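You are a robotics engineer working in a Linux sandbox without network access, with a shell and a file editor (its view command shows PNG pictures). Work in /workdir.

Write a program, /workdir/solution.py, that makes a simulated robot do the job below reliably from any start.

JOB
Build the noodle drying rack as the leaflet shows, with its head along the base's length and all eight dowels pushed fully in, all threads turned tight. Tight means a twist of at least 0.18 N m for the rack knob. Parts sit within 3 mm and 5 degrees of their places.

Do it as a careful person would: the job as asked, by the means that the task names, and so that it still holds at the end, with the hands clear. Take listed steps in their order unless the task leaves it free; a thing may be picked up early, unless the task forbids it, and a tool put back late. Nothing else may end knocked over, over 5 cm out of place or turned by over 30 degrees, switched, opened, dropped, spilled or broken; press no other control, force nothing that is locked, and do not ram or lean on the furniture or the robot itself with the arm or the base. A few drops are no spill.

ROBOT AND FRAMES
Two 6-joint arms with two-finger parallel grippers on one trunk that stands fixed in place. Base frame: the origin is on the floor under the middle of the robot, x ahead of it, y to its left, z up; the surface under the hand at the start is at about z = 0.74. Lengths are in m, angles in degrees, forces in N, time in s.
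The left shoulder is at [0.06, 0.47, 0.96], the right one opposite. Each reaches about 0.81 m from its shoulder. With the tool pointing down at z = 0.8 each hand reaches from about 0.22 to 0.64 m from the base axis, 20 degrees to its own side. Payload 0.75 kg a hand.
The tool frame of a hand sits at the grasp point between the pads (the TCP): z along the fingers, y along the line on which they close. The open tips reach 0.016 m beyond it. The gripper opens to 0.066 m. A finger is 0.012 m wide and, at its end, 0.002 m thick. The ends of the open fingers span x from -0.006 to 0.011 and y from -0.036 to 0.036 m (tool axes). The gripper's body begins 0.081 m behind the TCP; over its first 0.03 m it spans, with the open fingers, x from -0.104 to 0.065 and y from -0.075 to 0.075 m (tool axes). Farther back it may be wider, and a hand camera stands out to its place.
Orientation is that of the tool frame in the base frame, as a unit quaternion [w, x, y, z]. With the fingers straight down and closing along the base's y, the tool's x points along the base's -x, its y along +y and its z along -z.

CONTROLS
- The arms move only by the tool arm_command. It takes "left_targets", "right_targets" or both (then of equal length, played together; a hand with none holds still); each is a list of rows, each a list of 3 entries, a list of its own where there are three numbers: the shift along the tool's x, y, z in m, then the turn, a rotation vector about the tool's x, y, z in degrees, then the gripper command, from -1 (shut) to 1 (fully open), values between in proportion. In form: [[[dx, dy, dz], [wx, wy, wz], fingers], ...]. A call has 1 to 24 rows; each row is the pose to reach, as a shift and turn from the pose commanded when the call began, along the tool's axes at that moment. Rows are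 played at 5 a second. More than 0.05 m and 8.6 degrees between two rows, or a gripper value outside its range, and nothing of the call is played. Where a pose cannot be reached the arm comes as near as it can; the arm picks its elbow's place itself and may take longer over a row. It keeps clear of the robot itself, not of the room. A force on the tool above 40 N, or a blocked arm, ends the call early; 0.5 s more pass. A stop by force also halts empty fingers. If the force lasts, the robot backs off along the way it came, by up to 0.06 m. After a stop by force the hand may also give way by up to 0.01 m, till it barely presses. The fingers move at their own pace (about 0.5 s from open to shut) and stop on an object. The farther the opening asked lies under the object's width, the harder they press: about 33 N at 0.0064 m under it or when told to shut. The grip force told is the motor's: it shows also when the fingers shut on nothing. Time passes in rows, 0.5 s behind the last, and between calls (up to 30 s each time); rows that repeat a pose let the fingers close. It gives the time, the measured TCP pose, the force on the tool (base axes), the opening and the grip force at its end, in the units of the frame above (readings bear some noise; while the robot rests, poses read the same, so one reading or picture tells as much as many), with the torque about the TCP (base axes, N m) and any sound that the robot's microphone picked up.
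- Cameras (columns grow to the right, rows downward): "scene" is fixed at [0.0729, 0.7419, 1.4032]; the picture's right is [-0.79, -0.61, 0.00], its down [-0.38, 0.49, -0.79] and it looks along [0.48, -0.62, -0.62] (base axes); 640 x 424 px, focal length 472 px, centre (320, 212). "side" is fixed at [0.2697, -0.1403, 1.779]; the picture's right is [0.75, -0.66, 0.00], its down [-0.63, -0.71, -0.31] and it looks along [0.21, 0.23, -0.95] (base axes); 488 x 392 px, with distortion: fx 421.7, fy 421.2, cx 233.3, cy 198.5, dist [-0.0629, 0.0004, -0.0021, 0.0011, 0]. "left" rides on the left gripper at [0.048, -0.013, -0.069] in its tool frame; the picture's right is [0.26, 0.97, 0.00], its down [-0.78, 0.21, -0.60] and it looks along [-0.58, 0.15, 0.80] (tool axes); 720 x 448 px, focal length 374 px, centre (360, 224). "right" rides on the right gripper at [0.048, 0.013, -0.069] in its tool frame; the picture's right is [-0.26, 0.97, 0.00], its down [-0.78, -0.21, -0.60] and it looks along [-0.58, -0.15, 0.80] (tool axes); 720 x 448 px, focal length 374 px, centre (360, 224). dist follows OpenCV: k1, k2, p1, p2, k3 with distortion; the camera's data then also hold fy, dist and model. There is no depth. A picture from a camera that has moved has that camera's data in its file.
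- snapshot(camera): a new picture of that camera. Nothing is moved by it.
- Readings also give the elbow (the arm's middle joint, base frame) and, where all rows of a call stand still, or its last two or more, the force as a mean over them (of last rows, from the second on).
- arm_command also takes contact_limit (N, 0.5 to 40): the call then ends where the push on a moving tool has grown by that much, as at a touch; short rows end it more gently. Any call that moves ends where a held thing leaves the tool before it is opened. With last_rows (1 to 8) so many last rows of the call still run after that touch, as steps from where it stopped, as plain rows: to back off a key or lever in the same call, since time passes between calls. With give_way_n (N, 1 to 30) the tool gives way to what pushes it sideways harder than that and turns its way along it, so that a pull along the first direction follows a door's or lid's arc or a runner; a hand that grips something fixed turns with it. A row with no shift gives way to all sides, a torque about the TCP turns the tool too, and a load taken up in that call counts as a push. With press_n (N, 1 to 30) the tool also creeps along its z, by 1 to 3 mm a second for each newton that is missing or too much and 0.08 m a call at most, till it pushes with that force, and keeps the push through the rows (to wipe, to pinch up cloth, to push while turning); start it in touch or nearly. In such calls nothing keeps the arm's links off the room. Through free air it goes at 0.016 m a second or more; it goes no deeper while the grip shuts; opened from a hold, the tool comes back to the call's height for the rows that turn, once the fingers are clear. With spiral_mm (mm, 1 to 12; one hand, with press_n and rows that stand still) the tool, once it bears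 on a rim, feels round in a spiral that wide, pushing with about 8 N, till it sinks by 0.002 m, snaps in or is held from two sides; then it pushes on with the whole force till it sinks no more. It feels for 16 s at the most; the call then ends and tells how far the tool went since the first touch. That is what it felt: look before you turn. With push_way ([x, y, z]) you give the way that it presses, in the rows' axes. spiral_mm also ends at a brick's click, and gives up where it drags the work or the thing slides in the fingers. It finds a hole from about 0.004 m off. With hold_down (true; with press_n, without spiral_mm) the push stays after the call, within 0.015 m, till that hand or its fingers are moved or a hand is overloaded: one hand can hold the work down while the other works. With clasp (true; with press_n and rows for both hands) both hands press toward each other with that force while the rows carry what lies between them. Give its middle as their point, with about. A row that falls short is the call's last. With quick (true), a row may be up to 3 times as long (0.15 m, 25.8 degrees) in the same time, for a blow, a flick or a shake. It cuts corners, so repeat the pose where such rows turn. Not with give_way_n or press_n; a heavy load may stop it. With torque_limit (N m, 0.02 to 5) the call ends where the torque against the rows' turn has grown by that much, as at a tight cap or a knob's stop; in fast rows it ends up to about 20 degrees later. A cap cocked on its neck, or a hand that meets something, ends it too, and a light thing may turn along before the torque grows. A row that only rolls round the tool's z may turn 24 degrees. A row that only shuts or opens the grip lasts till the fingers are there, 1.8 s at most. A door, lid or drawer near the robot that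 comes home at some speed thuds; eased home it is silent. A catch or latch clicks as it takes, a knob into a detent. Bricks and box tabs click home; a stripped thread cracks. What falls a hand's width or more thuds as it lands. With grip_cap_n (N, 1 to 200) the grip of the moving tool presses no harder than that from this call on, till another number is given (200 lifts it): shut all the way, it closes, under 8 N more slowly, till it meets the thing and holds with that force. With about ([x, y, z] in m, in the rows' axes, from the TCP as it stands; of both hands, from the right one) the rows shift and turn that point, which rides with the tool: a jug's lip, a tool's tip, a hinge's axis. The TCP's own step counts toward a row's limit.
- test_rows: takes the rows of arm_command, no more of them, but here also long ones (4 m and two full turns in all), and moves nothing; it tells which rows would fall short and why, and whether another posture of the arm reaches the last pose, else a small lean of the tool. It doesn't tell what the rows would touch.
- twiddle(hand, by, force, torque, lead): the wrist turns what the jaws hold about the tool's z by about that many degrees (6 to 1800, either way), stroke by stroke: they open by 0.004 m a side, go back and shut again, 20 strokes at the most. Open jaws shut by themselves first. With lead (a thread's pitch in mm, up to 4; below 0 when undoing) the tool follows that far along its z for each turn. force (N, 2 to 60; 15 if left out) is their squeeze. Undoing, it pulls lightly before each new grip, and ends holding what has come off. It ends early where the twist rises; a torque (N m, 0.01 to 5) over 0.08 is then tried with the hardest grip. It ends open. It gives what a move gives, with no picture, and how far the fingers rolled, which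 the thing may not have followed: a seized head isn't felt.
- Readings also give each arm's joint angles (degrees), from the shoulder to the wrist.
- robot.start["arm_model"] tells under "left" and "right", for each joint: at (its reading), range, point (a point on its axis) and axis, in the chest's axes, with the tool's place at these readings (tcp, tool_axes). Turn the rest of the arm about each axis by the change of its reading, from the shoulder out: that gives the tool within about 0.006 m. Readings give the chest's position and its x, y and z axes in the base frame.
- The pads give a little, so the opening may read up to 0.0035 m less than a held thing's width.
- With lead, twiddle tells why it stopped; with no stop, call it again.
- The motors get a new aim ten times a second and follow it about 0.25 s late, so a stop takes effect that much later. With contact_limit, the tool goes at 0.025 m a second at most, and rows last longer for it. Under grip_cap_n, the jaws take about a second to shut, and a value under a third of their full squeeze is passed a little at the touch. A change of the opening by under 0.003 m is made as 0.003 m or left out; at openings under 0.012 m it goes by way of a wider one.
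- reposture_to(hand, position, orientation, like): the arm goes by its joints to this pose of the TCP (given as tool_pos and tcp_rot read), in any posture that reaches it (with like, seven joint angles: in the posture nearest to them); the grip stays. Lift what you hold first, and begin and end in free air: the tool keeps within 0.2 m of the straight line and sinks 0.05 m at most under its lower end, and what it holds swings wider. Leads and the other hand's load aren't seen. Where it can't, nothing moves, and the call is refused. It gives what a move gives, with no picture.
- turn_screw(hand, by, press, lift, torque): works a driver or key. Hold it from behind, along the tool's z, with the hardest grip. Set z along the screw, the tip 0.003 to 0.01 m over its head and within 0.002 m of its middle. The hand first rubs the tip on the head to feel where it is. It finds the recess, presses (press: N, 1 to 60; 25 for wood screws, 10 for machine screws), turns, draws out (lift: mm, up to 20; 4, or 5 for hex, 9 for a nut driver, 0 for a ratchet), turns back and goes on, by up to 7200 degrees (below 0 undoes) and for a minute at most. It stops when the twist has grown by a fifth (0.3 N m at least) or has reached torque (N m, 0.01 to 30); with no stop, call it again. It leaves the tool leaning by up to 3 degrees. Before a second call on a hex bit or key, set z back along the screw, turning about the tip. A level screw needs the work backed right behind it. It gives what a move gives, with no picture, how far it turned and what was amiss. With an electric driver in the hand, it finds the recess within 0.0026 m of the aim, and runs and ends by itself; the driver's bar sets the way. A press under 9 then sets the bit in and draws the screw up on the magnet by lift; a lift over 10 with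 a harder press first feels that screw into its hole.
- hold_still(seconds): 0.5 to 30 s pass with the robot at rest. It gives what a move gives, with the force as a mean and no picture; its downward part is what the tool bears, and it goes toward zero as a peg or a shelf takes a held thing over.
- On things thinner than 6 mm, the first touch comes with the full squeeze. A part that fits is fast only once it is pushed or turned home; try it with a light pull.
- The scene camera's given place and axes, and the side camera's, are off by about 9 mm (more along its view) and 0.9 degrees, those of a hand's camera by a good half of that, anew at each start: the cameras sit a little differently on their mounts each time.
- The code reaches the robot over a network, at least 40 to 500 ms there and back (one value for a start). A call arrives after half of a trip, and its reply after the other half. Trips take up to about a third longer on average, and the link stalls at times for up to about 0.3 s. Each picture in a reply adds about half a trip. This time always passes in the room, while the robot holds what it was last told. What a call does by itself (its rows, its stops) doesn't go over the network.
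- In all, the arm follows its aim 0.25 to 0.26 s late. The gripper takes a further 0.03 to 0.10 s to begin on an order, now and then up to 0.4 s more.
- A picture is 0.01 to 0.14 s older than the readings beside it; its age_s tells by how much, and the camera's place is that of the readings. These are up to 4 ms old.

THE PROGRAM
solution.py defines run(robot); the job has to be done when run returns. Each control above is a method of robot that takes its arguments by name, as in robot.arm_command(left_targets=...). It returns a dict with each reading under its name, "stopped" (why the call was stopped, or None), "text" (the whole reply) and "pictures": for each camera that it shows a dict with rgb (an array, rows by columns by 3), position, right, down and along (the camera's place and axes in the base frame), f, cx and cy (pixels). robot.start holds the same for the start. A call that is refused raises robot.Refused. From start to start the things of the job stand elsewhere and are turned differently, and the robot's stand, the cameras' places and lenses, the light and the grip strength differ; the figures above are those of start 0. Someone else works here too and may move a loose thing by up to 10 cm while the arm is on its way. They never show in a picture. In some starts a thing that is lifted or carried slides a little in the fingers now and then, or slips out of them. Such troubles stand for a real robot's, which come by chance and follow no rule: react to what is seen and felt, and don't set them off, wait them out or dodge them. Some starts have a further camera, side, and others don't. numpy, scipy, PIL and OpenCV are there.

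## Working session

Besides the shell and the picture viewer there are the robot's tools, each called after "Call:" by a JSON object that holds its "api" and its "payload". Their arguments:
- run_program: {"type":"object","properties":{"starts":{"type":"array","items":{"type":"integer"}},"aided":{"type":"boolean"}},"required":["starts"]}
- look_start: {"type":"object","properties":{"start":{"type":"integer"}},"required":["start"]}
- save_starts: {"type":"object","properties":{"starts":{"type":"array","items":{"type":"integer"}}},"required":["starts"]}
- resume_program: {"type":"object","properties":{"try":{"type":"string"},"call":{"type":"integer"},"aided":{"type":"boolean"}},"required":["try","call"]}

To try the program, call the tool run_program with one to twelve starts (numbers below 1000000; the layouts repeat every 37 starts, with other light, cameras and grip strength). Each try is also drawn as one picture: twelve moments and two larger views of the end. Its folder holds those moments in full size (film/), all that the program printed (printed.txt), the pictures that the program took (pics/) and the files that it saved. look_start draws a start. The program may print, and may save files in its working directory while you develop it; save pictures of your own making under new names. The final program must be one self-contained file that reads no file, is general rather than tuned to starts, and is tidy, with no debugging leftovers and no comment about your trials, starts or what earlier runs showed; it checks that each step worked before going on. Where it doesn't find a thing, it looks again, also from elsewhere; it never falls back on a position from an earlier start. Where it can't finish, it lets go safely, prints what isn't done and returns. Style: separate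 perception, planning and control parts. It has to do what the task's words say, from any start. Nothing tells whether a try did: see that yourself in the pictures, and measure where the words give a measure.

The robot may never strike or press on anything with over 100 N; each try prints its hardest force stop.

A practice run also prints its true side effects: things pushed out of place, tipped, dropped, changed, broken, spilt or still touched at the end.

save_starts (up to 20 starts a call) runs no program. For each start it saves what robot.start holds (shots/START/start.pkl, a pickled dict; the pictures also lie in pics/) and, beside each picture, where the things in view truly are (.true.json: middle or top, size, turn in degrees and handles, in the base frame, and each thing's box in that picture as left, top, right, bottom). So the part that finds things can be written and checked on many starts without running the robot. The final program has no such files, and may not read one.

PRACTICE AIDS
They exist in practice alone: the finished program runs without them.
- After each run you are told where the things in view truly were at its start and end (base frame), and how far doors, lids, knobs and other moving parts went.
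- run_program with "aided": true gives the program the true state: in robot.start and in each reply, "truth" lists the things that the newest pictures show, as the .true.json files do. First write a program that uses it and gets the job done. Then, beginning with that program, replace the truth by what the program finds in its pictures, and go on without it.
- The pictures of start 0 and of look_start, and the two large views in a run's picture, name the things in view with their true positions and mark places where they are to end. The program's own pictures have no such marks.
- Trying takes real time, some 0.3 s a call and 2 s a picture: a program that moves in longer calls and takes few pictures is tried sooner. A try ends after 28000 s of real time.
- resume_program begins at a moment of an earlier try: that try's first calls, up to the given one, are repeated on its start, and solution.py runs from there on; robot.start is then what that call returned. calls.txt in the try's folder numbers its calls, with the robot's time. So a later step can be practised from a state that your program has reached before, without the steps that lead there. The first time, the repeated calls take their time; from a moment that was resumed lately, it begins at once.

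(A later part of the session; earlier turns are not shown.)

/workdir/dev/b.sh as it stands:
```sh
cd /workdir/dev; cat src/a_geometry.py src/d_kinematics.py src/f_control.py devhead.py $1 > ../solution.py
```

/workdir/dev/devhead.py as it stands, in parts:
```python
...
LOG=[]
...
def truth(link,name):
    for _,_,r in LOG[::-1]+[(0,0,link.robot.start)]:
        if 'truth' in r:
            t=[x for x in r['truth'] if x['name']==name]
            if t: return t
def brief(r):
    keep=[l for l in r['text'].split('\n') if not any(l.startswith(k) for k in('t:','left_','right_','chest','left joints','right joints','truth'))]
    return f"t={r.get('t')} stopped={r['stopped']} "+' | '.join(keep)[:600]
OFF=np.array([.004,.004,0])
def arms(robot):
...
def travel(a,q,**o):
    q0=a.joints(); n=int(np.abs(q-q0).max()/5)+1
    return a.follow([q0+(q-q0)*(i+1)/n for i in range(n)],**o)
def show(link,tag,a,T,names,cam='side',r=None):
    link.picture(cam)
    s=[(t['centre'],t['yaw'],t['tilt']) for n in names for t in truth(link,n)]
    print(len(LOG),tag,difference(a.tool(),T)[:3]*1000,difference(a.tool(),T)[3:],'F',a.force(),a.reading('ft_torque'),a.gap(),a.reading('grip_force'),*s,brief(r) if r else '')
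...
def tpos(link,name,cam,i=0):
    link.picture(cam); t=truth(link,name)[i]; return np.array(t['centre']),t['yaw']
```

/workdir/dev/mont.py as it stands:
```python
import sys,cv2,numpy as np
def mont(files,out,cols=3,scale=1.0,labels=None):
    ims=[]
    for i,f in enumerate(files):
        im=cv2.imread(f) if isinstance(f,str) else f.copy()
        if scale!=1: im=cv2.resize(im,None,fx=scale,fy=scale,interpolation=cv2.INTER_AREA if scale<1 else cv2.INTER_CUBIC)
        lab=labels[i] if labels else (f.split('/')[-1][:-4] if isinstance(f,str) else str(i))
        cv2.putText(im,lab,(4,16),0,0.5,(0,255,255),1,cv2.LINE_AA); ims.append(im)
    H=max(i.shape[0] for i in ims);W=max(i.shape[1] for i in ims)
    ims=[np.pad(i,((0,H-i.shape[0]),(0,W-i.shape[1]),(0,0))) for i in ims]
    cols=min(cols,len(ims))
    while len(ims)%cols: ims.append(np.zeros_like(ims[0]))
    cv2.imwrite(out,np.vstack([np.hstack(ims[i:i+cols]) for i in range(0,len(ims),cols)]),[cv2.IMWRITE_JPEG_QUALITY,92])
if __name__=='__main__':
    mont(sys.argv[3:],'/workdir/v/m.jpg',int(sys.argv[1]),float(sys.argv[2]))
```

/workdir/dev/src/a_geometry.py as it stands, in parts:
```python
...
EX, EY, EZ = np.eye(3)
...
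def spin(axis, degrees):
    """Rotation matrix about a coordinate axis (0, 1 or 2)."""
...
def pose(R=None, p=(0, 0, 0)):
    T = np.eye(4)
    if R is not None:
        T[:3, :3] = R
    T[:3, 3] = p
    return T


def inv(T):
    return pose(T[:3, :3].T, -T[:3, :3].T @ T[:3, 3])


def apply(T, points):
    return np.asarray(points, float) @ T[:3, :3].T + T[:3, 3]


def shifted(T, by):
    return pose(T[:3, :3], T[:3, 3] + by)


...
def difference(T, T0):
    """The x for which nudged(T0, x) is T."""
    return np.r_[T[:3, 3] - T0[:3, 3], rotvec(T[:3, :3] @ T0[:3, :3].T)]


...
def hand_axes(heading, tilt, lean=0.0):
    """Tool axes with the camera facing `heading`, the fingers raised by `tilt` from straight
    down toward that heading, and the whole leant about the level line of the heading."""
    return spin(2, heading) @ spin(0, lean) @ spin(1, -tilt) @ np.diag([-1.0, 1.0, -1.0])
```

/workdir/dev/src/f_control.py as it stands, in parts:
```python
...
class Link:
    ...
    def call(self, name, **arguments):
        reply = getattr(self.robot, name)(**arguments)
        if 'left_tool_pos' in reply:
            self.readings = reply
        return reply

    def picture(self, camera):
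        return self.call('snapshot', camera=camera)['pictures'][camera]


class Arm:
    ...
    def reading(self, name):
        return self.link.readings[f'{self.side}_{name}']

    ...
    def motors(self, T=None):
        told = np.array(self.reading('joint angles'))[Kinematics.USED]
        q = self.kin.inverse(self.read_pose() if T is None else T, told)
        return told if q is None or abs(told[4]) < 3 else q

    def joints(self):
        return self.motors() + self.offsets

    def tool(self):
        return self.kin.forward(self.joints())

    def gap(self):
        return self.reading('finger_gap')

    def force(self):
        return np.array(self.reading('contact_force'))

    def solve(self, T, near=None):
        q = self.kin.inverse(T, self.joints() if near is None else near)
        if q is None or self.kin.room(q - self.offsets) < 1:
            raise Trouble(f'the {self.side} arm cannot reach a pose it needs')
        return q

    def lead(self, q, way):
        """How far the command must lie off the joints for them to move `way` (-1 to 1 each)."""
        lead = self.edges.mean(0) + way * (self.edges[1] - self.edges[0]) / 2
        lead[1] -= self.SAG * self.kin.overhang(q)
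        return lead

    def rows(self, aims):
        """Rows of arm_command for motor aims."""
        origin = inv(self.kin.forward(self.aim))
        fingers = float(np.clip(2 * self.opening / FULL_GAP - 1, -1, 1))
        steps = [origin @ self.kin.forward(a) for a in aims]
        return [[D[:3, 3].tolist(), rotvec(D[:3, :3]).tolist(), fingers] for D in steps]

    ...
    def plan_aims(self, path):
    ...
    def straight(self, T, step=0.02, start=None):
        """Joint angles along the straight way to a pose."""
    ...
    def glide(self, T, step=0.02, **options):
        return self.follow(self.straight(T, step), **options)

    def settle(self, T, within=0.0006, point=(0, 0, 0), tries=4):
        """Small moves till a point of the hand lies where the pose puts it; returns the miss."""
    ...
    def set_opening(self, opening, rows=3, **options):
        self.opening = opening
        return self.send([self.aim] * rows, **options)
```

```bash
cd /workdir; python3 dev/mont.py 3 0.8 $(ls runs/015_start0/pics/*.png | grep -v 000_ | tail -8) $(ls runs/016_start0/pics/*.png | tail -5 | sed -n '1p;3p;5p') runs/016_start0/film/11*; python3 - <<'EOF'
import pickle,numpy as np
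np.set_printoptions(precision=2,suppress=True,linewidth=200)
L=pickle.load(open('/workdir/runs/016_start0/log.pkl','rb'))
print(L[0][2]['text'][:1500])
L=pickle.load(open('/workdir/runs/015_start0/log.pkl','rb'))
for i,(n,a,r) in enumerate(L):
    if n=='arm_command': print(i,list(a)[0][0],len(list(a.values())[0]),r['right_tool_pos'],r['right_contact_force'],r['right_joint angles'],np.array(list(a.values())[0][-1][0])*1000)
EOF
```

```text
t: 301.2
left_tool_pos: [0.4079, 0.0274, 1.025]
left_tcp_rot: [0.349, 0.555, 0.684, -0.319]
left_contact_force: [-0.3, -0.4, 0.1]
left_ft_torque: [-0.02, -0.03, 0.0]
left_finger_gap: 0.066
left_grip_force: 0.0
left_joint angles: [40.7, 16.4, 0.0, 92.2, 59.2, 39.2, -74.7]
left_elbow: [0.168, 0.3771, 1.2309]
right_tool_pos: [0.4148, -0.069, 0.9922]
right_tcp_rot: [-0.015, 0.895, 0.443, -0.044]
right_contact_force: [13.1, 16.6, 10.1]
right_ft_torque: [-0.26, 0.05, 0.03]
right_finger_gap: 0.034
right_grip_force: 12.6
right_joint angles: [47.2, 45.7, 0.0, 31.9, 3.6, 106.4, 175.4]
right_elbow: [0.2341, -0.2818, 1.127]
chest position: [-0.0, 0.0001, 0.9599]
chest axes: [[1.0, 0.0, 0.0001], [0.0, 1.0, 0.0], [-0.0001, 0.0, 1.0]]
fingers rolled: 163.0
strokes: 5
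stopped: the arm has no room for the strokes
0 r 24 [0.3982, -0.2942, 0.7786] [-5.6, -1.8, 4.4] [27.3, 19.1, 0.0, 134.2, -29.6, -0.8, 34.4] [ 85.78 -51.19 257.1 ]
1 r 3 [0.3979, -0.2938, 0.7782] [1.1, -0.1, -0.7] [27.3, 19.2, 0.0, 134.2, -28.8, -0.8, 33.8] [-0.06  0.8  -3.14]
2 r 9 [0.394, -0.2954, 0.7577] [-0.1, -0.8, 1.1] [27.7, 23.0, 0.0, 134.8, 1.3, -4.9, 4.0] [13.61 -0.74 17.44]
3 r 3 [0.3939, -0.2947, 0.7577] [-2.1, 0.1, -0.6] [27.7, 23.0, 0.0, 134.8, -0.6, -5.0, 5.8] [0. 0. 0.]
4 r 11 [0.3968, -0.292, 0.8072] [-0.5, 0.5, -2.5] [27.2, 13.5, 0.0, 134.2, 14.6, 4.8, -9.1] [-28.48   5.07 -44.75]
6 r 11 [0.3803, -0.2857, 0.7964] [-3.4, -1.9, -0.7] [28.2, 22.9, 0.0, 113.5, 4.3, 46.3, -18.6] [17.17 12.39  5.72]
7 r 5 [0.3814, -0.2859, 0.7981] [3.3, 1.7, -2.2] [28.5, 22.7, 0.0, 113.4, 3.2, 46.3, -17.0] [-1.55 -2.19 -5.34]
8 r 5 [0.3817, -0.2867, 0.7983] [-4.1, -1.8, 0.1] [28.5, 22.7, 0.0, 113.4, 2.8, 46.4, -17.0] [ 2.   -0.95  4.08]
9 r 5 [0.382, -0.2868, 0.7977] [-3.8, -1.6, 0.7] [28.2, 22.9, 0.0, 113.3, 3.5, 46.5, -17.4] [0.02 0.07 0.35]
11 r 10 [0.3831, -0.2882, 0.7674] [0.4, 0.0, -0.4] [28.3, 27.2, 0.0, 113.7, 2.8, 41.8, -16.9] [ 0.3  -1.91 30.29]
12 r 5 [0.3816, -0.2876, 0.768] [6.4, 3.6, -3.8] [28.5, 27.0, 0.0, 114.0, 3.0, 41.6, -17.0] [-1.34  0.59 -4.41]
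13 r 5 [0.3823, -0.2881, 0.7688] [-0.2, 0.2, 0.2] [28.4, 27.0, 0.0, 113.7, 2.8, 42.1, -17.0] [ 0.36 -0.92  3.1 ]
14 r 5 [0.3827, -0.2873, 0.7685] [-0.5, 0.3, 0.7] [28.4, 27.0, 0.0, 113.8, 3.0, 41.6, -16.9] [0.77 0.72 1.32]
15 r 5 [0.3824, -0.2873, 0.7687] [-0.9, -0.7, 1.0] [28.4, 27.0, 0.0, 113.7, 3.1, 41.8, -17.0] [-0.55 -0.28 -0.26]
16 r 3 [0.3828, -0.2877, 0.7688] [-5.0, -3.9, 0.4] [28.4, 27.0, 0.0, 113.7, 2.9, 41.9, -16.6] [0. 0. 0.]
18 r 18 [0.3906, -0.2845, 1.0401] [-5.3, -2.2, -5.4] [27.7, 5.5, 0.0, 87.1, 2.9, 89.9, -17.6] [  -0.28    7.39 -274.75]
19 r 17 [0.4105, -0.065, 1.0212] [-0.5, -1.0, 0.6] [48.3, 47.5, 0.0, 22.7, 2.5, 112.2, 2.8] [-168.92  141.41   24.15]
20 l 12 [0.4104, -0.0648, 1.0209] [-1.0, -0.2, 0.2] [48.3, 47.5, 0.0, 22.7, 2.4, 112.2, 2.8] [ -62.9  -112.03   86.08]
22 r 5 [0.4136, -0.0655, 1.0225] [3.2, 4.7, 2.6] [47.9, 48.4, 0.0, 20.5, 2.7, 113.0, 2.6] [-2.33 -4.15 -3.84]
23 r 5 [0.4127, -0.0657, 1.0249] [-4.5, -4.7, -1.4] [47.9, 51.3, 0.0, 14.5, 2.9, 116.7, 2.4] [0.68 0.73 1.07]
24 r 5 [0.4153, -0.0625, 1.018] [4.7, 5.2, -1.4] [47.9, 52.1, 0.0, 14.2, 3.0, 115.9, 2.9] [ 0.11  0.37 -8.08]
25 r 5 [0.4148, -0.0639, 1.0343] [3.5, 3.7, 1.0] [47.9, 48.8, 0.0, 17.5, 2.8, 113.8, 2.3] [-0.18  0.06 -3.35]
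28 r 9 [0.4116, -0.0666, 1.0128] [-6.1, -7.5, -5.6] [48.0, 46.6, 0.0, 26.2, 2.8, 110.2, 2.6] [ 3.21 -0.34 16.98]
30 r 5 [0.4112, -0.0663, 1.0045] [14.3, 15.3, 8.6] [48.0, 45.5, 0.0, 29.9, 2.8, 107.8, 2.5] [ 0.35 -0.17  5.31]
32 r 5 [0.4113, -0.0665, 1.0045] [14.4, 15.4, 10.0] [47.9, 44.0, 0.0, 32.5, 3.0, 105.8, 2.5] [-0.22 -0.12  4.11]
34 r 5 [0.4111, -0.0666, 1.0045] [-5.3, -5.6, 1.9] [47.9, 43.1, 0.0, 34.2, 2.9, 104.6, 2.5] [-0.18 -0.33 12.28]
```

View /workdir/v/m.jpg

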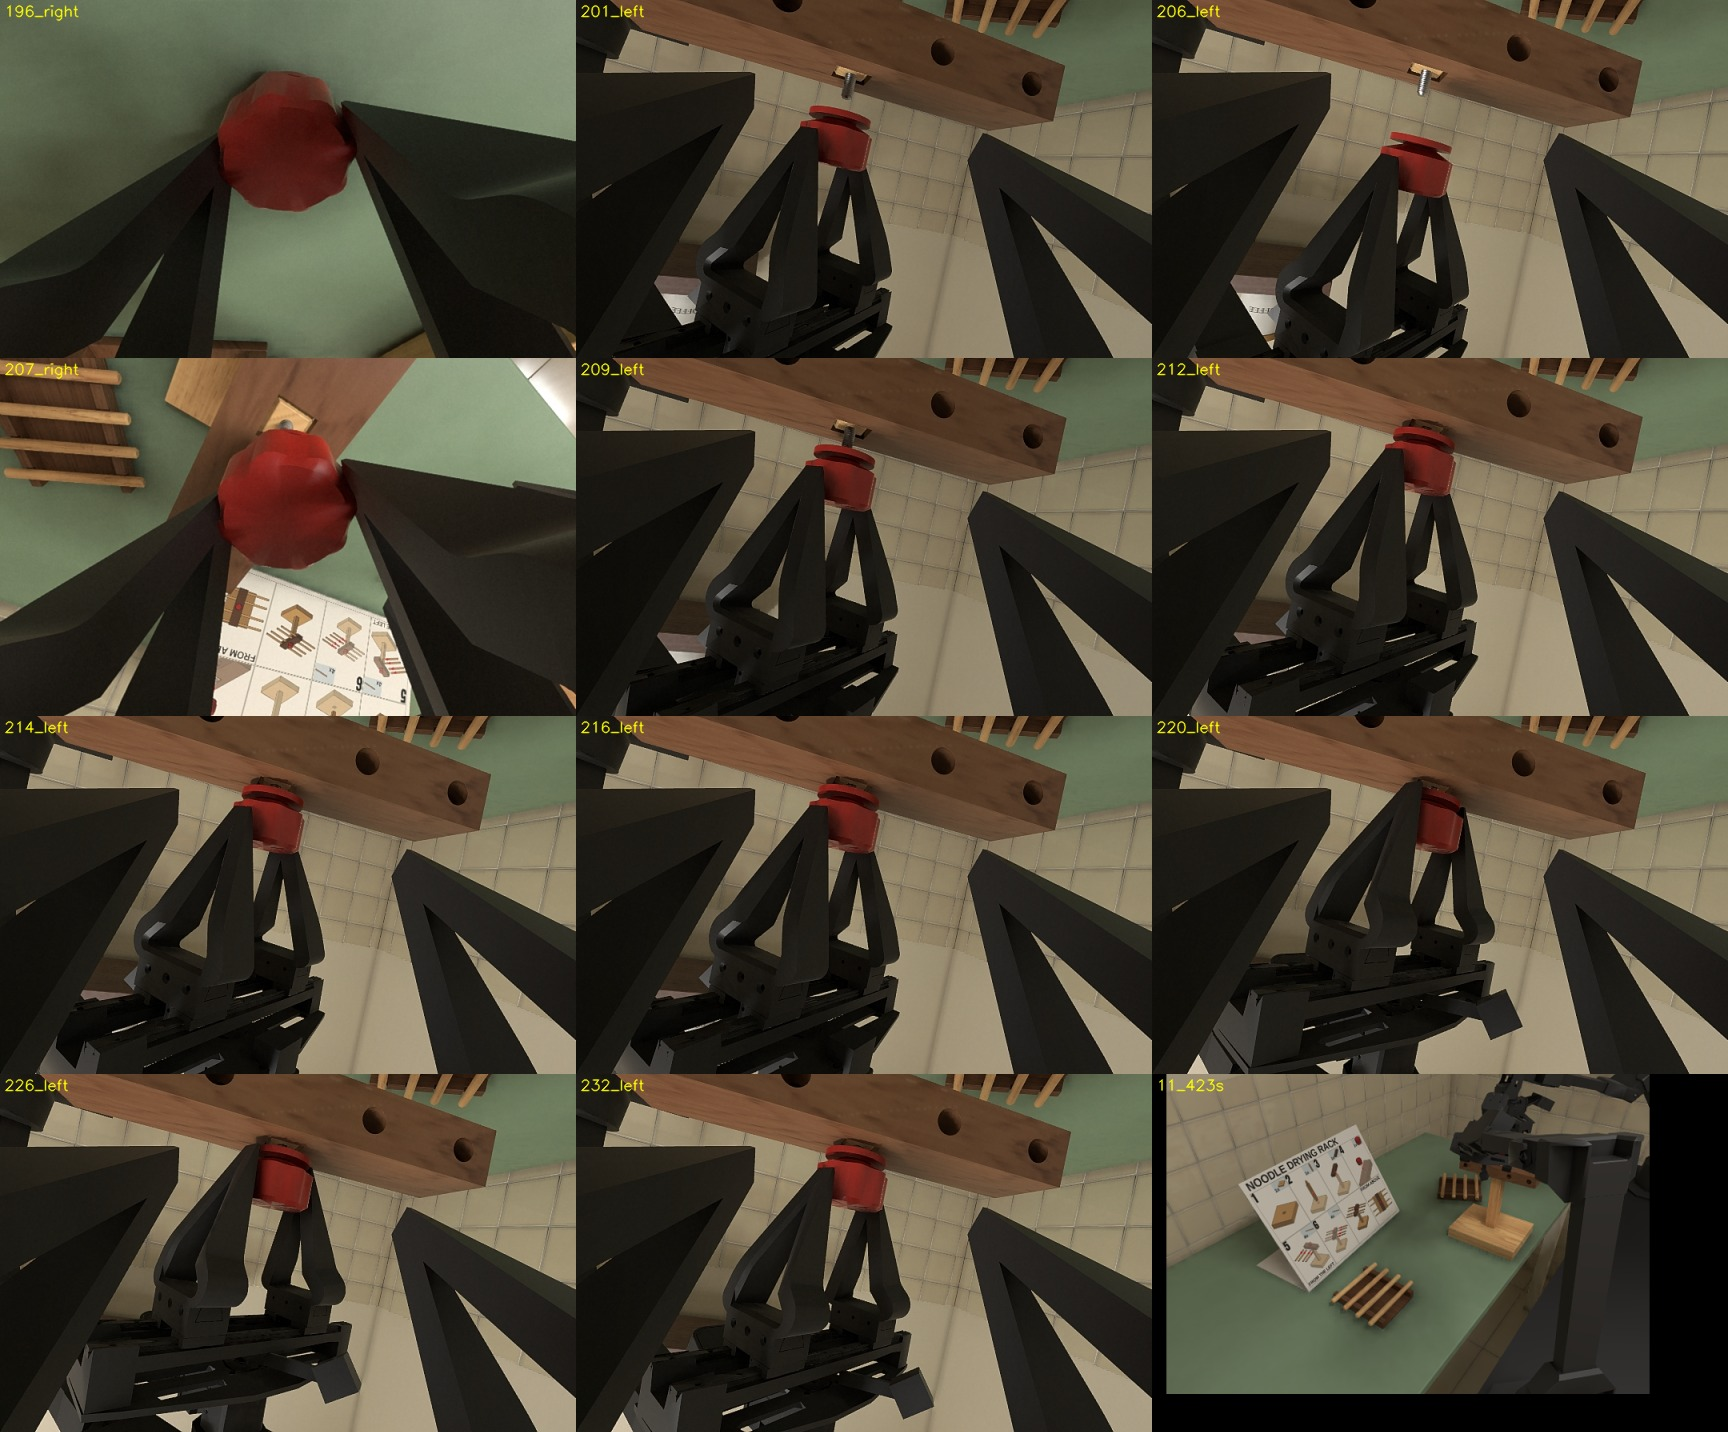

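```bash
cd /workdir/dev; cat > e9.py <<'EOF'
def roll(R,to,rate=22,hold=2,**o):
    n=int(abs(to-R.aim[5])/rate)+1; aims=[R.aim+np.eye(6)[5]*(to-R.aim[5])*(i+1)/n for i in range(n)]; aims+=[aims[-1]]*hold
    r=R.link.call('arm_command',right_targets=R.rows(aims),**o); R.aim=aims[-1]
    if r['stopped']: R.aim[5]=R.motors()[5]
    return r
def run(robot):
    link,L,R=arms(robot)
    P=['rack knob','rack head']; T=R.tool(); print(R.joints())
    for i in range(9):
        R.opening=0; r=roll(R,150,torque_limit=0.2); show(link,'tw',R,T,P,'left',r); print(R.motors()[5])
        if r['stopped']: break
        R.set_opening(.046); roll(R,-150); R.set_opening(0)
    R.set_opening(.046); roll(R,-50); R.set_opening(0)
    for i in range(14):
        r=roll(R,R.aim[5]+4,hold=3); link.picture('left'); print(round(R.aim[5],1),R.motors()[5].round(1),R.reading('ft_torque'),R.gap(),[(truth(link,n)[0]['yaw']) for n in P+['rack post']],brief(r))
    pickle.dump(LOG,open('log.pkl','wb'))
EOF
sh b.sh e9.py
```

```text
(no output)
```

Call:
{"api": "resume_program", "payload": {"try": "015_start0", "call": 173, "aided": true}}

```text
start 0: the program ran to its end; ended at 368 s after 68 calls; force stops 0; side effects: rack knob is still touched; picture: runs/017_start0/film.png
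truly, at the start (base frame, m): rack base middle [0.478, 0.086, 0.757], turned -163.0 degrees; rack post middle [0.399, 0.37, 0.755], turned 90.0 degrees; rack head middle [0.366, -0.191, 0.755], turned 4.0 degrees; dowel middle [0.456, 0.342, 0.764], turned -88.0 degrees; dowel middle [0.494, 0.343, 0.764], turned -88.0 degrees; dowel middle [0.532, 0.345, 0.764], turned -88.0 degrees; dowel middle [0.57, 0.346, 0.764], turned -88.0 degrees; dowel middle [0.56, -0.248, 0.764], turned -60.0 degrees; dowel middle [0.594, -0.228, 0.764], turned -60.0 degrees; dowel middle [0.627, -0.209, 0.764], turned -60.0 degrees; dowel middle [0.66, -0.19, 0.764], turned -60.0 degrees; rack knob middle [0.314, 0.091, 0.753], turned 6.0 degrees; dowel rest middle [0.512, 0.344, 0.751], turned -88.0 degrees; dowel rest middle [0.61, -0.219, 0.751], turned -60.0 degrees
truly, at the end (base frame, m): rack base middle [0.405, -0.059, 0.757], turned -100.0 degrees; rack post middle [0.406, -0.059, 0.865], turned -12.0 degrees; rack head middle [0.406, -0.059, 0.955], turned -102.0 degrees; dowel middle [0.456, 0.342, 0.764], turned -88.0 degrees; dowel middle [0.494, 0.343, 0.764], turned -88.0 degrees; dowel middle [0.532, 0.345, 0.764], turned -88.0 degrees; dowel middle [0.57, 0.346, 0.764], turned -88.0 degrees; dowel middle [0.56, -0.248, 0.764], turned -60.0 degrees; dowel middle [0.594, -0.228, 0.764], turned -60.0 degrees; dowel middle [0.627, -0.209, 0.764], turned -60.0 degrees; dowel middle [0.66, -0.19, 0.764], turned -60.0 degrees; rack knob middle [0.406, -0.058, 0.983], turned -57.0 degrees; dowel rest middle [0.61, -0.219, 0.751], turned -60.0 degrees; dowel rest middle [0.512, 0.344, 0.751], turned -88.0 degrees
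], -22.0, 0) ([0.407, -0.06, 0.955], -88.0, 0) t=290.7 stopped=None 
149.64222573391189
17 tw [-0.29 -1.6   3.3 ] [   0.38    0.15 -147.3 ] F [3.6 3.  1.1] [-0.29, 0.37, 0.08] 0.035 32.8 ([0.407, -0.06, 0.987], 39.0, 0) ([0.407, -0.06, 0.956], -88.0, 0) t=301.0 stopped=None 
149.6632990136838
22 tw [-0.94 -2.03  2.1 ] [   0.32    0.27 -147.1 ] F [-14.2 -15.5  -5. ] [0.1, -0.22, 0.06] 0.0327 33.1 ([0.407, -0.06, 0.986], 102.0, 0) ([0.407, -0.06, 0.956], -88.0, 0) t=311.4 stopped=None 
149.47974494013857
27 tw [-0.16 -0.91  2.26] [   0.75    0.48 -147.42] F [4.2 3.9 3.9] [-0.07, 0.02, 0.04] 0.0338 31.6 ([0.407, -0.059, 0.984], 160.0, 0) ([0.407, -0.059, 0.955], -88.0, 0) t=321.7 stopped=None 
149.81828117055508
32 tw [-0.54 -1.52  1.32] [   0.46    0.33 -147.09] F [6.7 7.6 5.2] [-0.26, 0.31, 0.03] 0.0334 32.9 ([0.406, -0.062, 0.984], -131.0, 1) ([0.406, -0.061, 0.955], -88.0, 1) t=332.1 stopped=None 
149.47560314598786
37 tw [ 0.05 -2.02  2.5 ] [   0.23    0.21 -107.4 ] F [-7.6 -7.3 -0.8] [0.18, -0.16, -0.58] 0.0327 32.3 ([0.408, -0.06, 0.983], -38.0, 0) ([0.408, -0.06, 0.955], -84.0, 0) t=342.0 stopped=stopped in row 14 (right hand): the torque grew by the amount asked; the commanded pose is now the measured one stopped in row 14 (right hand): the torque grew by the amount asked; the commanded pose is now the measured one
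109.70124059525179
-46.0 -49.2 [0.22, -0.13, 0.22] 0.0347 [-41.0, -87.0, 3.0] t=348.7 stopped=None 
-42.0 -46.4 [0.23, -0.15, 0.44] 0.0347 [-43.0, -89.0, 1.0] t=350.2 stopped=None 
-38.0 -41.9 [-0.33, 0.31, 0.31] 0.0347 [-47.0, -93.0, -3.0] t=351.6 stopped=None 
-34.0 -38.3 [-0.07, 0.08, 0.54] 0.035 [-48.0, -94.0, -3.0] t=353.1 stopped=None 
-30.0 -34.1 [-0.04, 0.11, 0.48] 0.035 [-48.0, -93.0, -3.0] t=354.6 stopped=None 
-26.0 -29.8 [-0.05, 0.16, 0.34] 0.0347 [-48.0, -93.0, -3.0] t=356.2 stopped=None 
-22.0 -25.5 [-0.07, 0.13, 0.28] 0.0345 [-48.0, -93.0, -3.0] t=357.7 stopped=None 
-18.0 -20.4 [0.06, 0.06, 0.08] 0.0331 [-46.0, -91.0, -1.0] t=359.1 stopped=None 
-14.0 -16.6 [-0.1, -0.02, -0.02] 0.0329 [-47.0, -93.0, -3.0] t=360.6 stopped=None 
-10.0 -13.6 [0.25, -0.12, 0.31] 0.0324 [-48.0, -93.0, -3.0] t=362.1 stopped=None 
-6.0 -10.0 [0.25, -0.08, 0.38] 0.0324 [-50.0, -95.0, -5.0] t=363.5 stopped=None 
-2.0 -6.1 [0.29, -0.15, 0.42] 0.0327 [-53.0, -98.0, -7.0] t=365.0 stopped=None 
2.0 -3.1 [-0.12, 0.11, 0.66] 0.0327 [-55.0, -100.0, -10.0] t=366.4 stopped=None 
6.0 0.6 [-0.18, 0.15, 0.84] 0.0329 [-57.0, -102.0, -12.0] t=367.9 stopped=None
```

```bash
cd /workdir/dev; cat > e10.py <<'EOF'
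def run(robot):
    link,L,R=arms(robot)
    R.set_opening(.06); T=R.tool(); R.glide(shifted(T,[-.005,-.005,.018]),learn=False); R.glide(pose(hand_axes(78,10),T[:3,3]+[-.03,-.12,.03]))
    L.glide(shifted(L.tool(),[0,.15,0]))
    d=np.array([.456,.342,.764])+OFF; a=spin(2,-88)@EX
    T=pose(hand_axes(-88,35),d-.02*a+[0,0,.002]); L.opening=.028; travel(L,L.solve(shifted(T,[0,0,.12]))); L.glide(shifted(T,[0,0,.03])); L.settle(shifted(T,[0,0,.03])); link.picture('left')
    L.glide(T,.005); L.settle(T); L.set_opening(0); link.picture('left'); print(truth(link,'dowel'),L.gap())
    tip=apply(inv(L.tool()),d+.08*a); L.glide(shifted(T,[0,0,.2]))
    c,yaw=tpos(link,'rack head','side'); print(c,yaw); c=c+OFF; u=spin(2,yaw+180)@EX; l=spin(2,yaw+90)@EX
    m=c+.036*l+.026*u; Rl=hand_axes(yaw,35); T=pose(Rl,m+.01*u-Rl@tip); L.glide(shifted(T,.03*u)); L.glide(T,.005); L.settle(T)
    R.glide(pose(hand_axes(60,20),[.3,-.2,1.05])); R.glide(pose(hand_axes(20,30),[.31,-.03,1.03])); link.picture('right'); link.picture('left')
    print([ (t['centre'],t['yaw'],t['tilt']) for t in truth(link,'dowel')],m-OFF+.09*u)
    R.glide(pose(hand_axes(60,20),[.3,-.2,1.05]))
    B=pose(hand_axes(yaw+180,45),c+.036*l-.045*u+[0,0,.0085]); R.opening=.024; R.glide(shifted(B,-.03*u)); R.glide(B,.005); R.settle(B); link.picture('right');  link.picture('scene')
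    pickle.dump(LOG,open('log.pkl','wb'))
EOF
sh b.sh e10.py
```

```text
(no output)
```

Call:
{"api": "resume_program", "payload": {"try": "017_start0", "call": 241, "aided": true}}

```text
start 0: the program ran to its end; ended at 435 s after 37 calls; force stops 0; side effects: rack dowel is still touched; picture: runs/018_start0/film.png
truly, at the start (base frame, m): rack base middle [0.478, 0.086, 0.757], turned -163.0 degrees; rack post middle [0.399, 0.37, 0.755], turned 90.0 degrees; rack head middle [0.366, -0.191, 0.755], turned 4.0 degrees; dowel middle [0.456, 0.342, 0.764], turned -88.0 degrees; dowel middle [0.494, 0.343, 0.764], turned -88.0 degrees; dowel middle [0.532, 0.345, 0.764], turned -88.0 degrees; dowel middle [0.57, 0.346, 0.764], turned -88.0 degrees; dowel middle [0.56, -0.248, 0.764], turned -60.0 degrees; dowel middle [0.594, -0.228, 0.764], turned -60.0 degrees; dowel middle [0.627, -0.209, 0.764], turned -60.0 degrees; dowel middle [0.66, -0.19, 0.764], turned -60.0 degrees; rack knob middle [0.314, 0.091, 0.753], turned 6.0 degrees; dowel rest middle [0.512, 0.344, 0.751], turned -88.0 degrees; dowel rest middle [0.61, -0.219, 0.751], turned -60.0 degrees
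truly, at the end (base frame, m): rack base middle [0.405, -0.059, 0.757], turned -100.0 degrees; rack post middle [0.406, -0.059, 0.865], turned -11.0 degrees; rack head middle [0.405, -0.059, 0.955], turned -101.0 degrees; dowel middle [0.462, 0.047, 0.957], turned -101.0 degrees; dowel middle [0.496, 0.343, 0.764], turned -88.0 degrees; dowel middle [0.534, 0.344, 0.764], turned -88.0 degrees; dowel middle [0.572, 0.346, 0.764], turned -88.0 degrees; dowel middle [0.56, -0.248, 0.764], turned -60.0 degrees; dowel middle [0.594, -0.228, 0.764], turned -60.0 degrees; dowel middle [0.627, -0.209, 0.764], turned -60.0 degrees; dowel middle [0.66, -0.19, 0.764], turned -60.0 degrees; rack knob middle [0.406, -0.059, 0.983], turned -57.0 degrees; dowel rest middle [0.61, -0.219, 0.751], turned -60.0 degrees; dowel rest middle [0.515, 0.344, 0.751], turned -88.0 degrees; leaflet middle [0.77, 0.232, 0.873], turned -84.0 degrees
[{'name': 'dowel', 'centre': [0.457, 0.342, 0.764], 'size': [0.16, 0.012, 0.012], 'yaw': -88.0, 'tilt': 9, 'foot_top_z': [0.757, 0.771]}, {'name': 'dowel', 'centre': [0.496, 0.343, 0.764], 'size': [0.16, 0.012, 0.012], 'yaw': -88.0, 'tilt': 9, 'foot_top_z': [0.757, 0.771]}, {'name': 'dowel', 'centre': [0.534, 0.344, 0.764], 'size': [0.16, 0.012, 0.012], 'yaw': -88.0, 'tilt': 9, 'foot_top_z': [0.757, 0.771]}, {'name': 'dowel', 'centre': [0.572, 0.346, 0.764], 'size': [0.16, 0.012, 0.012], 'yaw': -88.0, 'tilt': 9, 'foot_top_z': [0.757, 0.771]}, {'name': 'dowel', 'centre': [0.56, -0.248, 0.764], 'size': [0.16, 0.012, 0.012], 'yaw': -60.0, 'tilt': 9, 'foot_top_z': [0.757, 0.771]}, {'name': 'dowel', 'centre': [0.594, -0.228, 0.764], 'size': [0.16, 0.012, 0.012], 'yaw': -60.0, 'tilt': 9, 'foot_top_z': [0.757, 0.771]}, {'name': 'dowel', 'centre': [0.627, -0.209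, 0.764], 'size': [0.16, 0.012, 0.012], 'yaw': -60.0, 'tilt': 9, 'foot_top_z': [0.757, 0.771]}, {'name': 'dowel', 'centre': [0.66, -0.19, 0.764], 'size': [0.16, 0.012, 0.012], 'yaw': -60.0, 'tilt': 9, 'foot_top_z': [0.757, 0.771]}] 0.0097
[ 0.41 -0.06  0.95] -101.0
[([0.462, 0.048, 0.955], -101.0, 9), ([0.496, 0.343, 0.764], -88.0, 9), ([0.534, 0.344, 0.764], -88.0, 9), ([0.572, 0.346, 0.764], -88.0, 9), ([0.56, -0.248, 0.764], -60.0, 9), ([0.594, -0.228, 0.764], -60.0, 9), ([0.627, -0.209, 0.764], -60.0, 9), ([0.66, -0.19, 0.764], -60.0, 9)] [0.46 0.05 0.95]
```

```bash
cd /workdir; python3 dev/mont.py 3 0.85 $(ls runs/018_start0/pics/*.png | tail -7 | grep -v side); tail -1 runs/018_start0/calls.txt
```

```text
278 435.1 s snapshot
```

View /workdir/v/m.jpg

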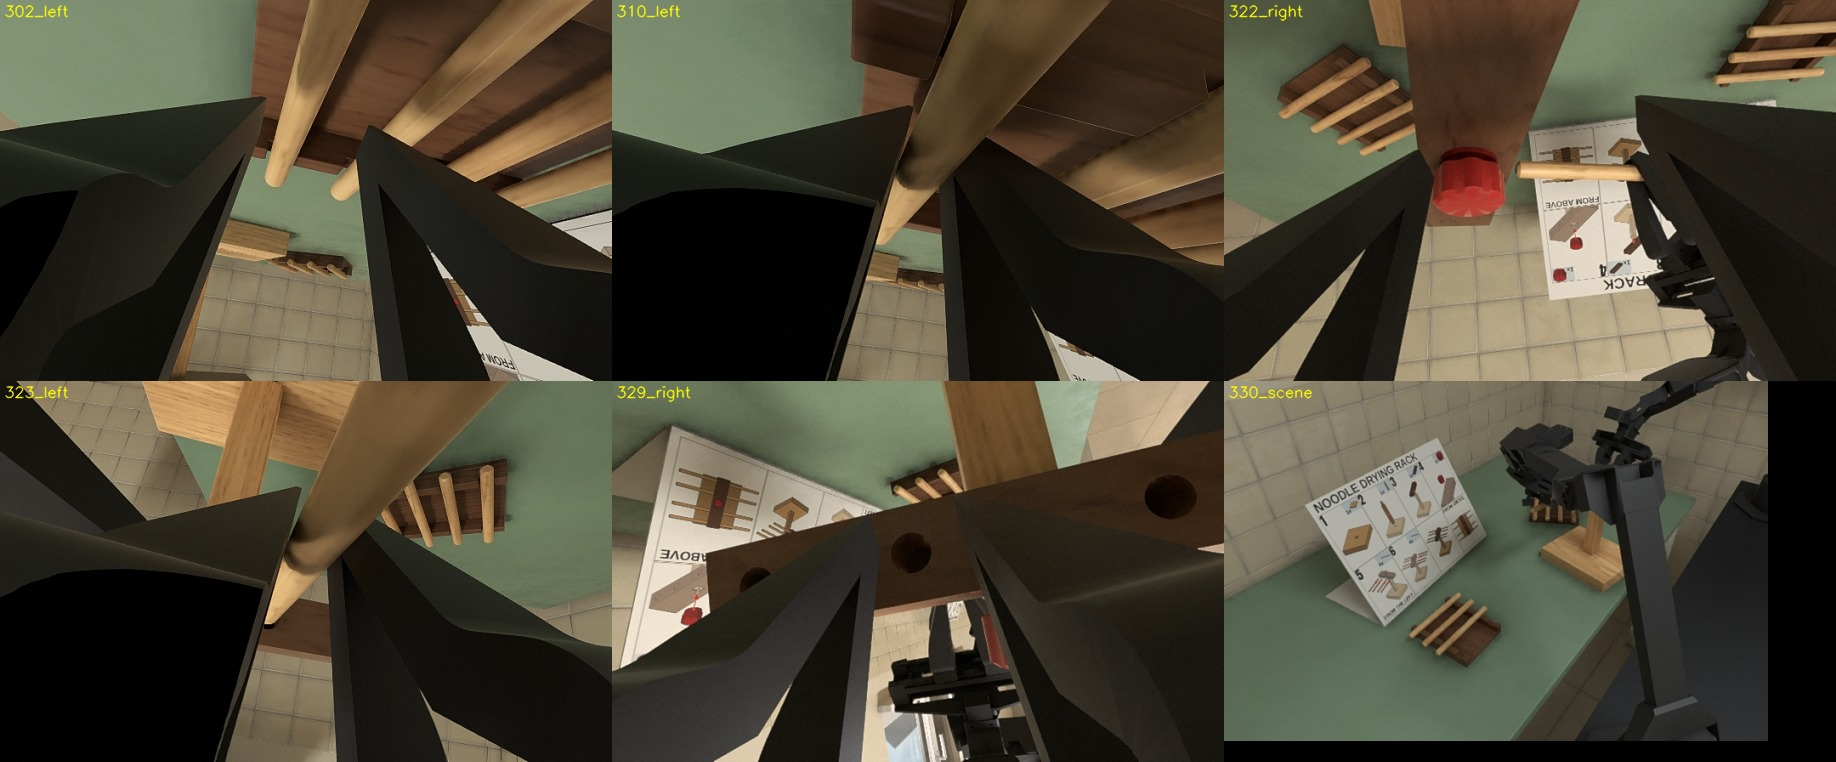

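```bash
cd /workdir/dev; python3 - <<'EOF'
import pickle,numpy as np
L=pickle.load(open('/workdir/runs/018_start0/log.pkl','rb'))
for i,(n,a,r) in enumerate(L):
    if n=='arm_command' and i>17: print(i,list(a)[0][0],r['t'],r['left_tool_pos'],r['left_contact_force'],r['left_joint angles'])
EOF
cat >> devhead.py <<'EOF'
def both(L,R,TL,TR,step=.002,hold=3,**o):
    al,_=L.plan_aims(L.straight(TL,step)); ar,_=R.plan_aims(R.straight(TR,step)); n=max(len(al),len(ar))+hold
    al+=[al[-1]]*(n-len(al)); ar+=[ar[-1]]*(n-len(ar))
    r=L.link.call('arm_command',left_targets=L.rows(al),right_targets=R.rows(ar),**o); L.aim=al[-1]; R.aim=ar[-1]
    return r
EOF
cat > e11.py <<'EOF'
def run(robot):
    link,L,R=arms(robot)
    c=np.array([.405,-.059,.955]); yaw=-101; u=spin(2,yaw+180)@EX; l=spin(2,yaw+90)@EX; m=c+.036*l+.026*u
    def dow():
        link.picture('left'); t=max(truth(link,'dowel'),key=lambda t:t['centre'][2]); h=truth(link,'rack head')[0]; d=np.array(t['centre'])-h['centre']
        return np.array([d@u-.106,d@l-.036,d[2]])*1000,t['yaw'],np.round(np.diff(t['foot_top_z'])[0],3),h['centre'],h['yaw'],h['tilt']
    e=dow()[0]/1000; TL=shifted(L.tool(),-e[1]*l-e[2]*EZ-(e[0]-.003)*u); L.settle(TL); print(dow())
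    TR=shifted(R.tool(),.004*u); R.glide(TR,.002,learn=False)
    for i in range(22):
        TL=shifted(TL,-.003*u); TR=shifted(TR,.002*u*(i>1))
        for a,T in((L,TL),(R,TR)):
            q=a.solve(T); a.nxt=q-a.offsets+a.lead(q,np.sign(q-a.joints()))
        r=link.call('arm_command',left_targets=L.rows([L.nxt]*4),right_targets=R.rows([R.nxt]*4)); L.aim=L.nxt; R.aim=R.nxt
        f=lambda a,T:np.array([u,l,EZ])@difference(a.tool(),T)[:3]*1000
        print(len(LOG),f(L,TL).round(0),(L.force()@u).round(0),f(R,TR).round(0),(R.force()@u).round(0),*dow(),brief(r)[20:])
        if r['stopped']: break
    pickle.dump(LOG,open('log.pkl','wb'))
EOF
sh b.sh e11.py
```

```text
18 l 403.1 [0.4592, 0.3637, 0.9731] [-1.7, -0.4, -3.0] [-2.3, 10.6, 0.0, 101.4, 40.0, 71.9, -101.6]
20 l 407.3 [0.4783, 0.0999, 0.9681] [-0.5, 0.2, 0.2] [29.6, 32.5, 0.0, 68.1, 37.9, 69.9, -79.3]
21 l 410.2 [0.471, 0.0703, 0.9631] [-7.5, 3.6, -1.9] [32.7, 35.4, 0.0, 64.1, 37.6, 69.8, -76.3]
22 l 411.8 [0.469, 0.0688, 0.9624] [5.8, -4.1, 0.8] [32.9, 35.4, 0.0, 64.2, 37.5, 69.8, -76.0]
23 l 413.4 [0.4702, 0.0698, 0.9628] [10.8, -6.3, 2.3] [32.8, 35.3, 0.0, 64.2, 37.6, 69.8, -76.5]
24 l 414.9 [0.4672, 0.0703, 0.9607] [2.3, -1.4, -1.9] [32.8, 35.2, 0.0, 65.0, 38.2, 69.8, -76.4]
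25 l 416.5 [0.4688, 0.0707, 0.961] [-2.5, 1.7, -2.0] [32.7, 35.2, 0.0, 64.9, 37.9, 69.6, -76.3]
26 r 418.8 [0.469, 0.0708, 0.9617] [-0.9, 1.2, -1.9] [32.7, 35.1, 0.0, 64.8, 37.9, 69.5, -76.3]
27 r 422.1 [0.4697, 0.0701, 0.9633] [-8.0, 5.2, -4.1] [32.7, 35.1, 0.0, 64.6, 37.9, 69.6, -76.2]
30 r 425.5 [0.4696, 0.0701, 0.9639] [0.0, 0.0, -1.3] [32.7, 35.1, 0.0, 64.5, 37.9, 69.6, -76.2]
31 r 428.6 [0.4697, 0.0701, 0.9643] [0.5, -0.3, -1.1] [32.7, 35.1, 0.0, 64.5, 37.8, 69.6, -76.2]
32 r 431.8 [0.4701, 0.0698, 0.9648] [0.7, -0.1, -0.1] [32.7, 35.0, 0.0, 64.4, 37.8, 69.6, -76.2]
33 r 433.4 [0.4701, 0.0698, 0.9649] [0.2, -0.5, -0.4] [32.7, 35.0, 0.0, 64.4, 37.8, 69.6, -76.2]
34 r 434.9 [0.4701, 0.0698, 0.9651] [0.9, -0.4, -0.7] [32.7, 35.0, 0.0, 64.4, 37.8, 69.6, -76.2]
```

Call:
{"api": "resume_program", "payload": {"try": "018_start0", "call": 278, "aided": true}}

```text
start 0: the program ran to its end; ended at 476 s after 51 calls; force stops 0; side effects: rack head is still touched; rack dowel is still touched; picture: runs/019_start0/film.png
truly, at the start (base frame, m): rack base middle [0.478, 0.086, 0.757], turned -163.0 degrees; rack post middle [0.399, 0.37, 0.755], turned 90.0 degrees; rack head middle [0.366, -0.191, 0.755], turned 4.0 degrees; dowel middle [0.456, 0.342, 0.764], turned -88.0 degrees; dowel middle [0.494, 0.343, 0.764], turned -88.0 degrees; dowel middle [0.532, 0.345, 0.764], turned -88.0 degrees; dowel middle [0.57, 0.346, 0.764], turned -88.0 degrees; dowel middle [0.56, -0.248, 0.764], turned -60.0 degrees; dowel middle [0.594, -0.228, 0.764], turned -60.0 degrees; dowel middle [0.627, -0.209, 0.764], turned -60.0 degrees; dowel middle [0.66, -0.19, 0.764], turned -60.0 degrees; rack knob middle [0.314, 0.091, 0.753], turned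 6.0 degrees; dowel rest middle [0.512, 0.344, 0.751], turned -88.0 degrees; dowel rest middle [0.61, -0.219, 0.751], turned -60.0 degrees
truly, at the end (base frame, m): rack base middle [0.431, -0.046, 0.757], turned -102.0 degrees; rack post middle [0.435, -0.044, 0.866], turned -12.0 degrees; rack head middle [0.437, -0.042, 0.956], turned -103.0 degrees; dowel middle [0.489, 0.031, 0.955], turned -101.0 degrees; dowel middle [0.496, 0.343, 0.764], turned -88.0 degrees; dowel middle [0.534, 0.344, 0.764], turned -88.0 degrees; dowel middle [0.572, 0.346, 0.764], turned -88.0 degrees; dowel middle [0.56, -0.248, 0.764], turned -60.0 degrees; dowel middle [0.594, -0.228, 0.764], turned -60.0 degrees; dowel middle [0.627, -0.209, 0.764], turned -60.0 degrees; dowel middle [0.66, -0.19, 0.764], turned -60.0 degrees; rack knob middle [0.438, -0.042, 0.983], turned -58.0 degrees; dowel rest middle [0.61, -0.219, 0.751], turned -60.0 degrees; leaflet middle [0.77, 0.232, 0.873], turned -84.0 degrees; dowel rest middle [0.515, 0.344, 0.751], turned -88.0 degrees
float64(0.016), [0.405, -0.059, 0.955], -101.0, 0)
8 [-1.  0.  3.] 7.0 [-0.  1. -0.] 6.0 [-0.1   0.46  3.  ] -101.0 0.017 [0.405, -0.059, 0.955] -101.0 0  
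10 [0. 1. 2.] 6.0 [0. 1. 1.] -6.0 [-2.25 -0.14  2.  ] -102.0 0.018 [0.406, -0.059, 0.955] -101.0 0  
12 [1. 1. 2.] 6.0 [0. 3. 2.] -7.0 [-6.18  0.63  1.  ] -102.0 0.017 [0.406, -0.057, 0.955] -101.0 1  
14 [1. 1. 2.] 7.0 [-0.  0.  0.] -0.0 [-10.29   0.41   1.  ] -102.0 0.017 [0.406, -0.056, 0.955] -100.0 1  
16 [2. 2. 1.] 9.0 [-1.  3.  1.] -11.0 [-15.39   0.38   1.  ] -102.0 0.017 [0.407, -0.054, 0.955] -100.0 2  
18 [4. 5. 1.] 11.0 [-3.  3. -1.] -5.0 [-15.01   2.34   1.  ] -103.0 0.017 [0.408, -0.055, 0.955] -100.0 2  
20 [ 7.  5. -0.] -2.0 [-4.  5.  0.] -15.0 [-16.18   1.55   0.  ] -103.0 0.016 [0.409, -0.054, 0.955] -100.0 2  
22 [10.  6. -1.] 14.0 [-5.  6. -1.] -17.0 [-17.17   1.74   0.  ] -102.0 0.016 [0.41, -0.053, 0.955] -100.0 2  
24 [12.  8. -2.] 17.0 [-7.  8. -2.] -19.0 [-18.15   1.93  -1.  ] -103.0 0.015 [0.412, -0.053, 0.956] -100.0 2  
26 [14.  9. -2.] 18.0 [-8. 10. -2.] -21.0 [-20.11   2.32  -2.  ] -103.0 0.015 [0.413, -0.052, 0.956] -101.0 2  
28 [17. 11. -3.] 16.0 [-9. 11. -2.] -22.0 [-21.09   2.51  -2.  ] -104.0 0.015 [0.414, -0.052, 0.956] -102.0 2  
30 [20. 12. -3.] 12.0 [-11.  12.  -3.] -23.0 [-21.88   3.68  -1.  ] -104.0 0.015 [0.414, -0.051, 0.956] -102.0 2  
32 [22. 14. -3.] 24.0 [-12.  14.  -3.] -27.0 [-23.85   4.06  -2.  ] -104.0 0.015 [0.417, -0.05, 0.956] -103.0 3  
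34 [25. 14. -3.] 12.0 [-13.  15.  -4.] -26.0 [-24.04   3.08  -2.  ] -104.0 0.014 [0.417, -0.049, 0.956] -102.0 3  
36 [28. 17. -3.] 27.0 [-15.  16.  -5.] -31.0 [-23.85   4.06  -2.  ] -104.0 0.015 [0.42, -0.05, 0.957] -103.0 3  
38 [31. 18. -5.] 28.0 [-16.  17.  -5.] -31.0 [-24.04   3.08  -3.  ] -103.0 0.016 [0.422, -0.049, 0.957] -103.0 4  
40 [34. 21. -6.] 29.0 [-17.  19.  -5.] -33.0 [-24.04   3.08  -6.  ] -103.0 0.019 [0.425, -0.049, 0.959] -103.0 5  
42 [35. 22. -6.] 30.0 [-18.  21.  -4.] -33.0 [-24.04   3.08  -5.  ] -103.0 0.018 [0.427, -0.047, 0.96] -103.0 5  
44 [37. 24. -6.] 32.0 [-19.  21.  -4.] -34.0 [-25.21   2.29  -5.  ] -103.0 0.017 [0.429, -0.047, 0.96] -103.0 6  
46 [39. 25. -6.] 31.0 [-20.  22.  -4.] -34.0 [-24.23   2.1   -3.  ] -102.0 0.015 [0.431, -0.046, 0.959] -103.0 5  
48 [40. 27. -7.] 32.0 [-18.  20.  -5.] -33.0 [-23.44   0.92   0.  ] -101.0 0.016 [0.435, -0.044, 0.955] -103.0 1  
50 [43. 29. -8.] 32.0 [-18.  21.  -4.] -34.0 [-24.42   1.12  -1.  ] -101.0 0.015 [0.437, -0.042, 0.956] -103.0 2
```

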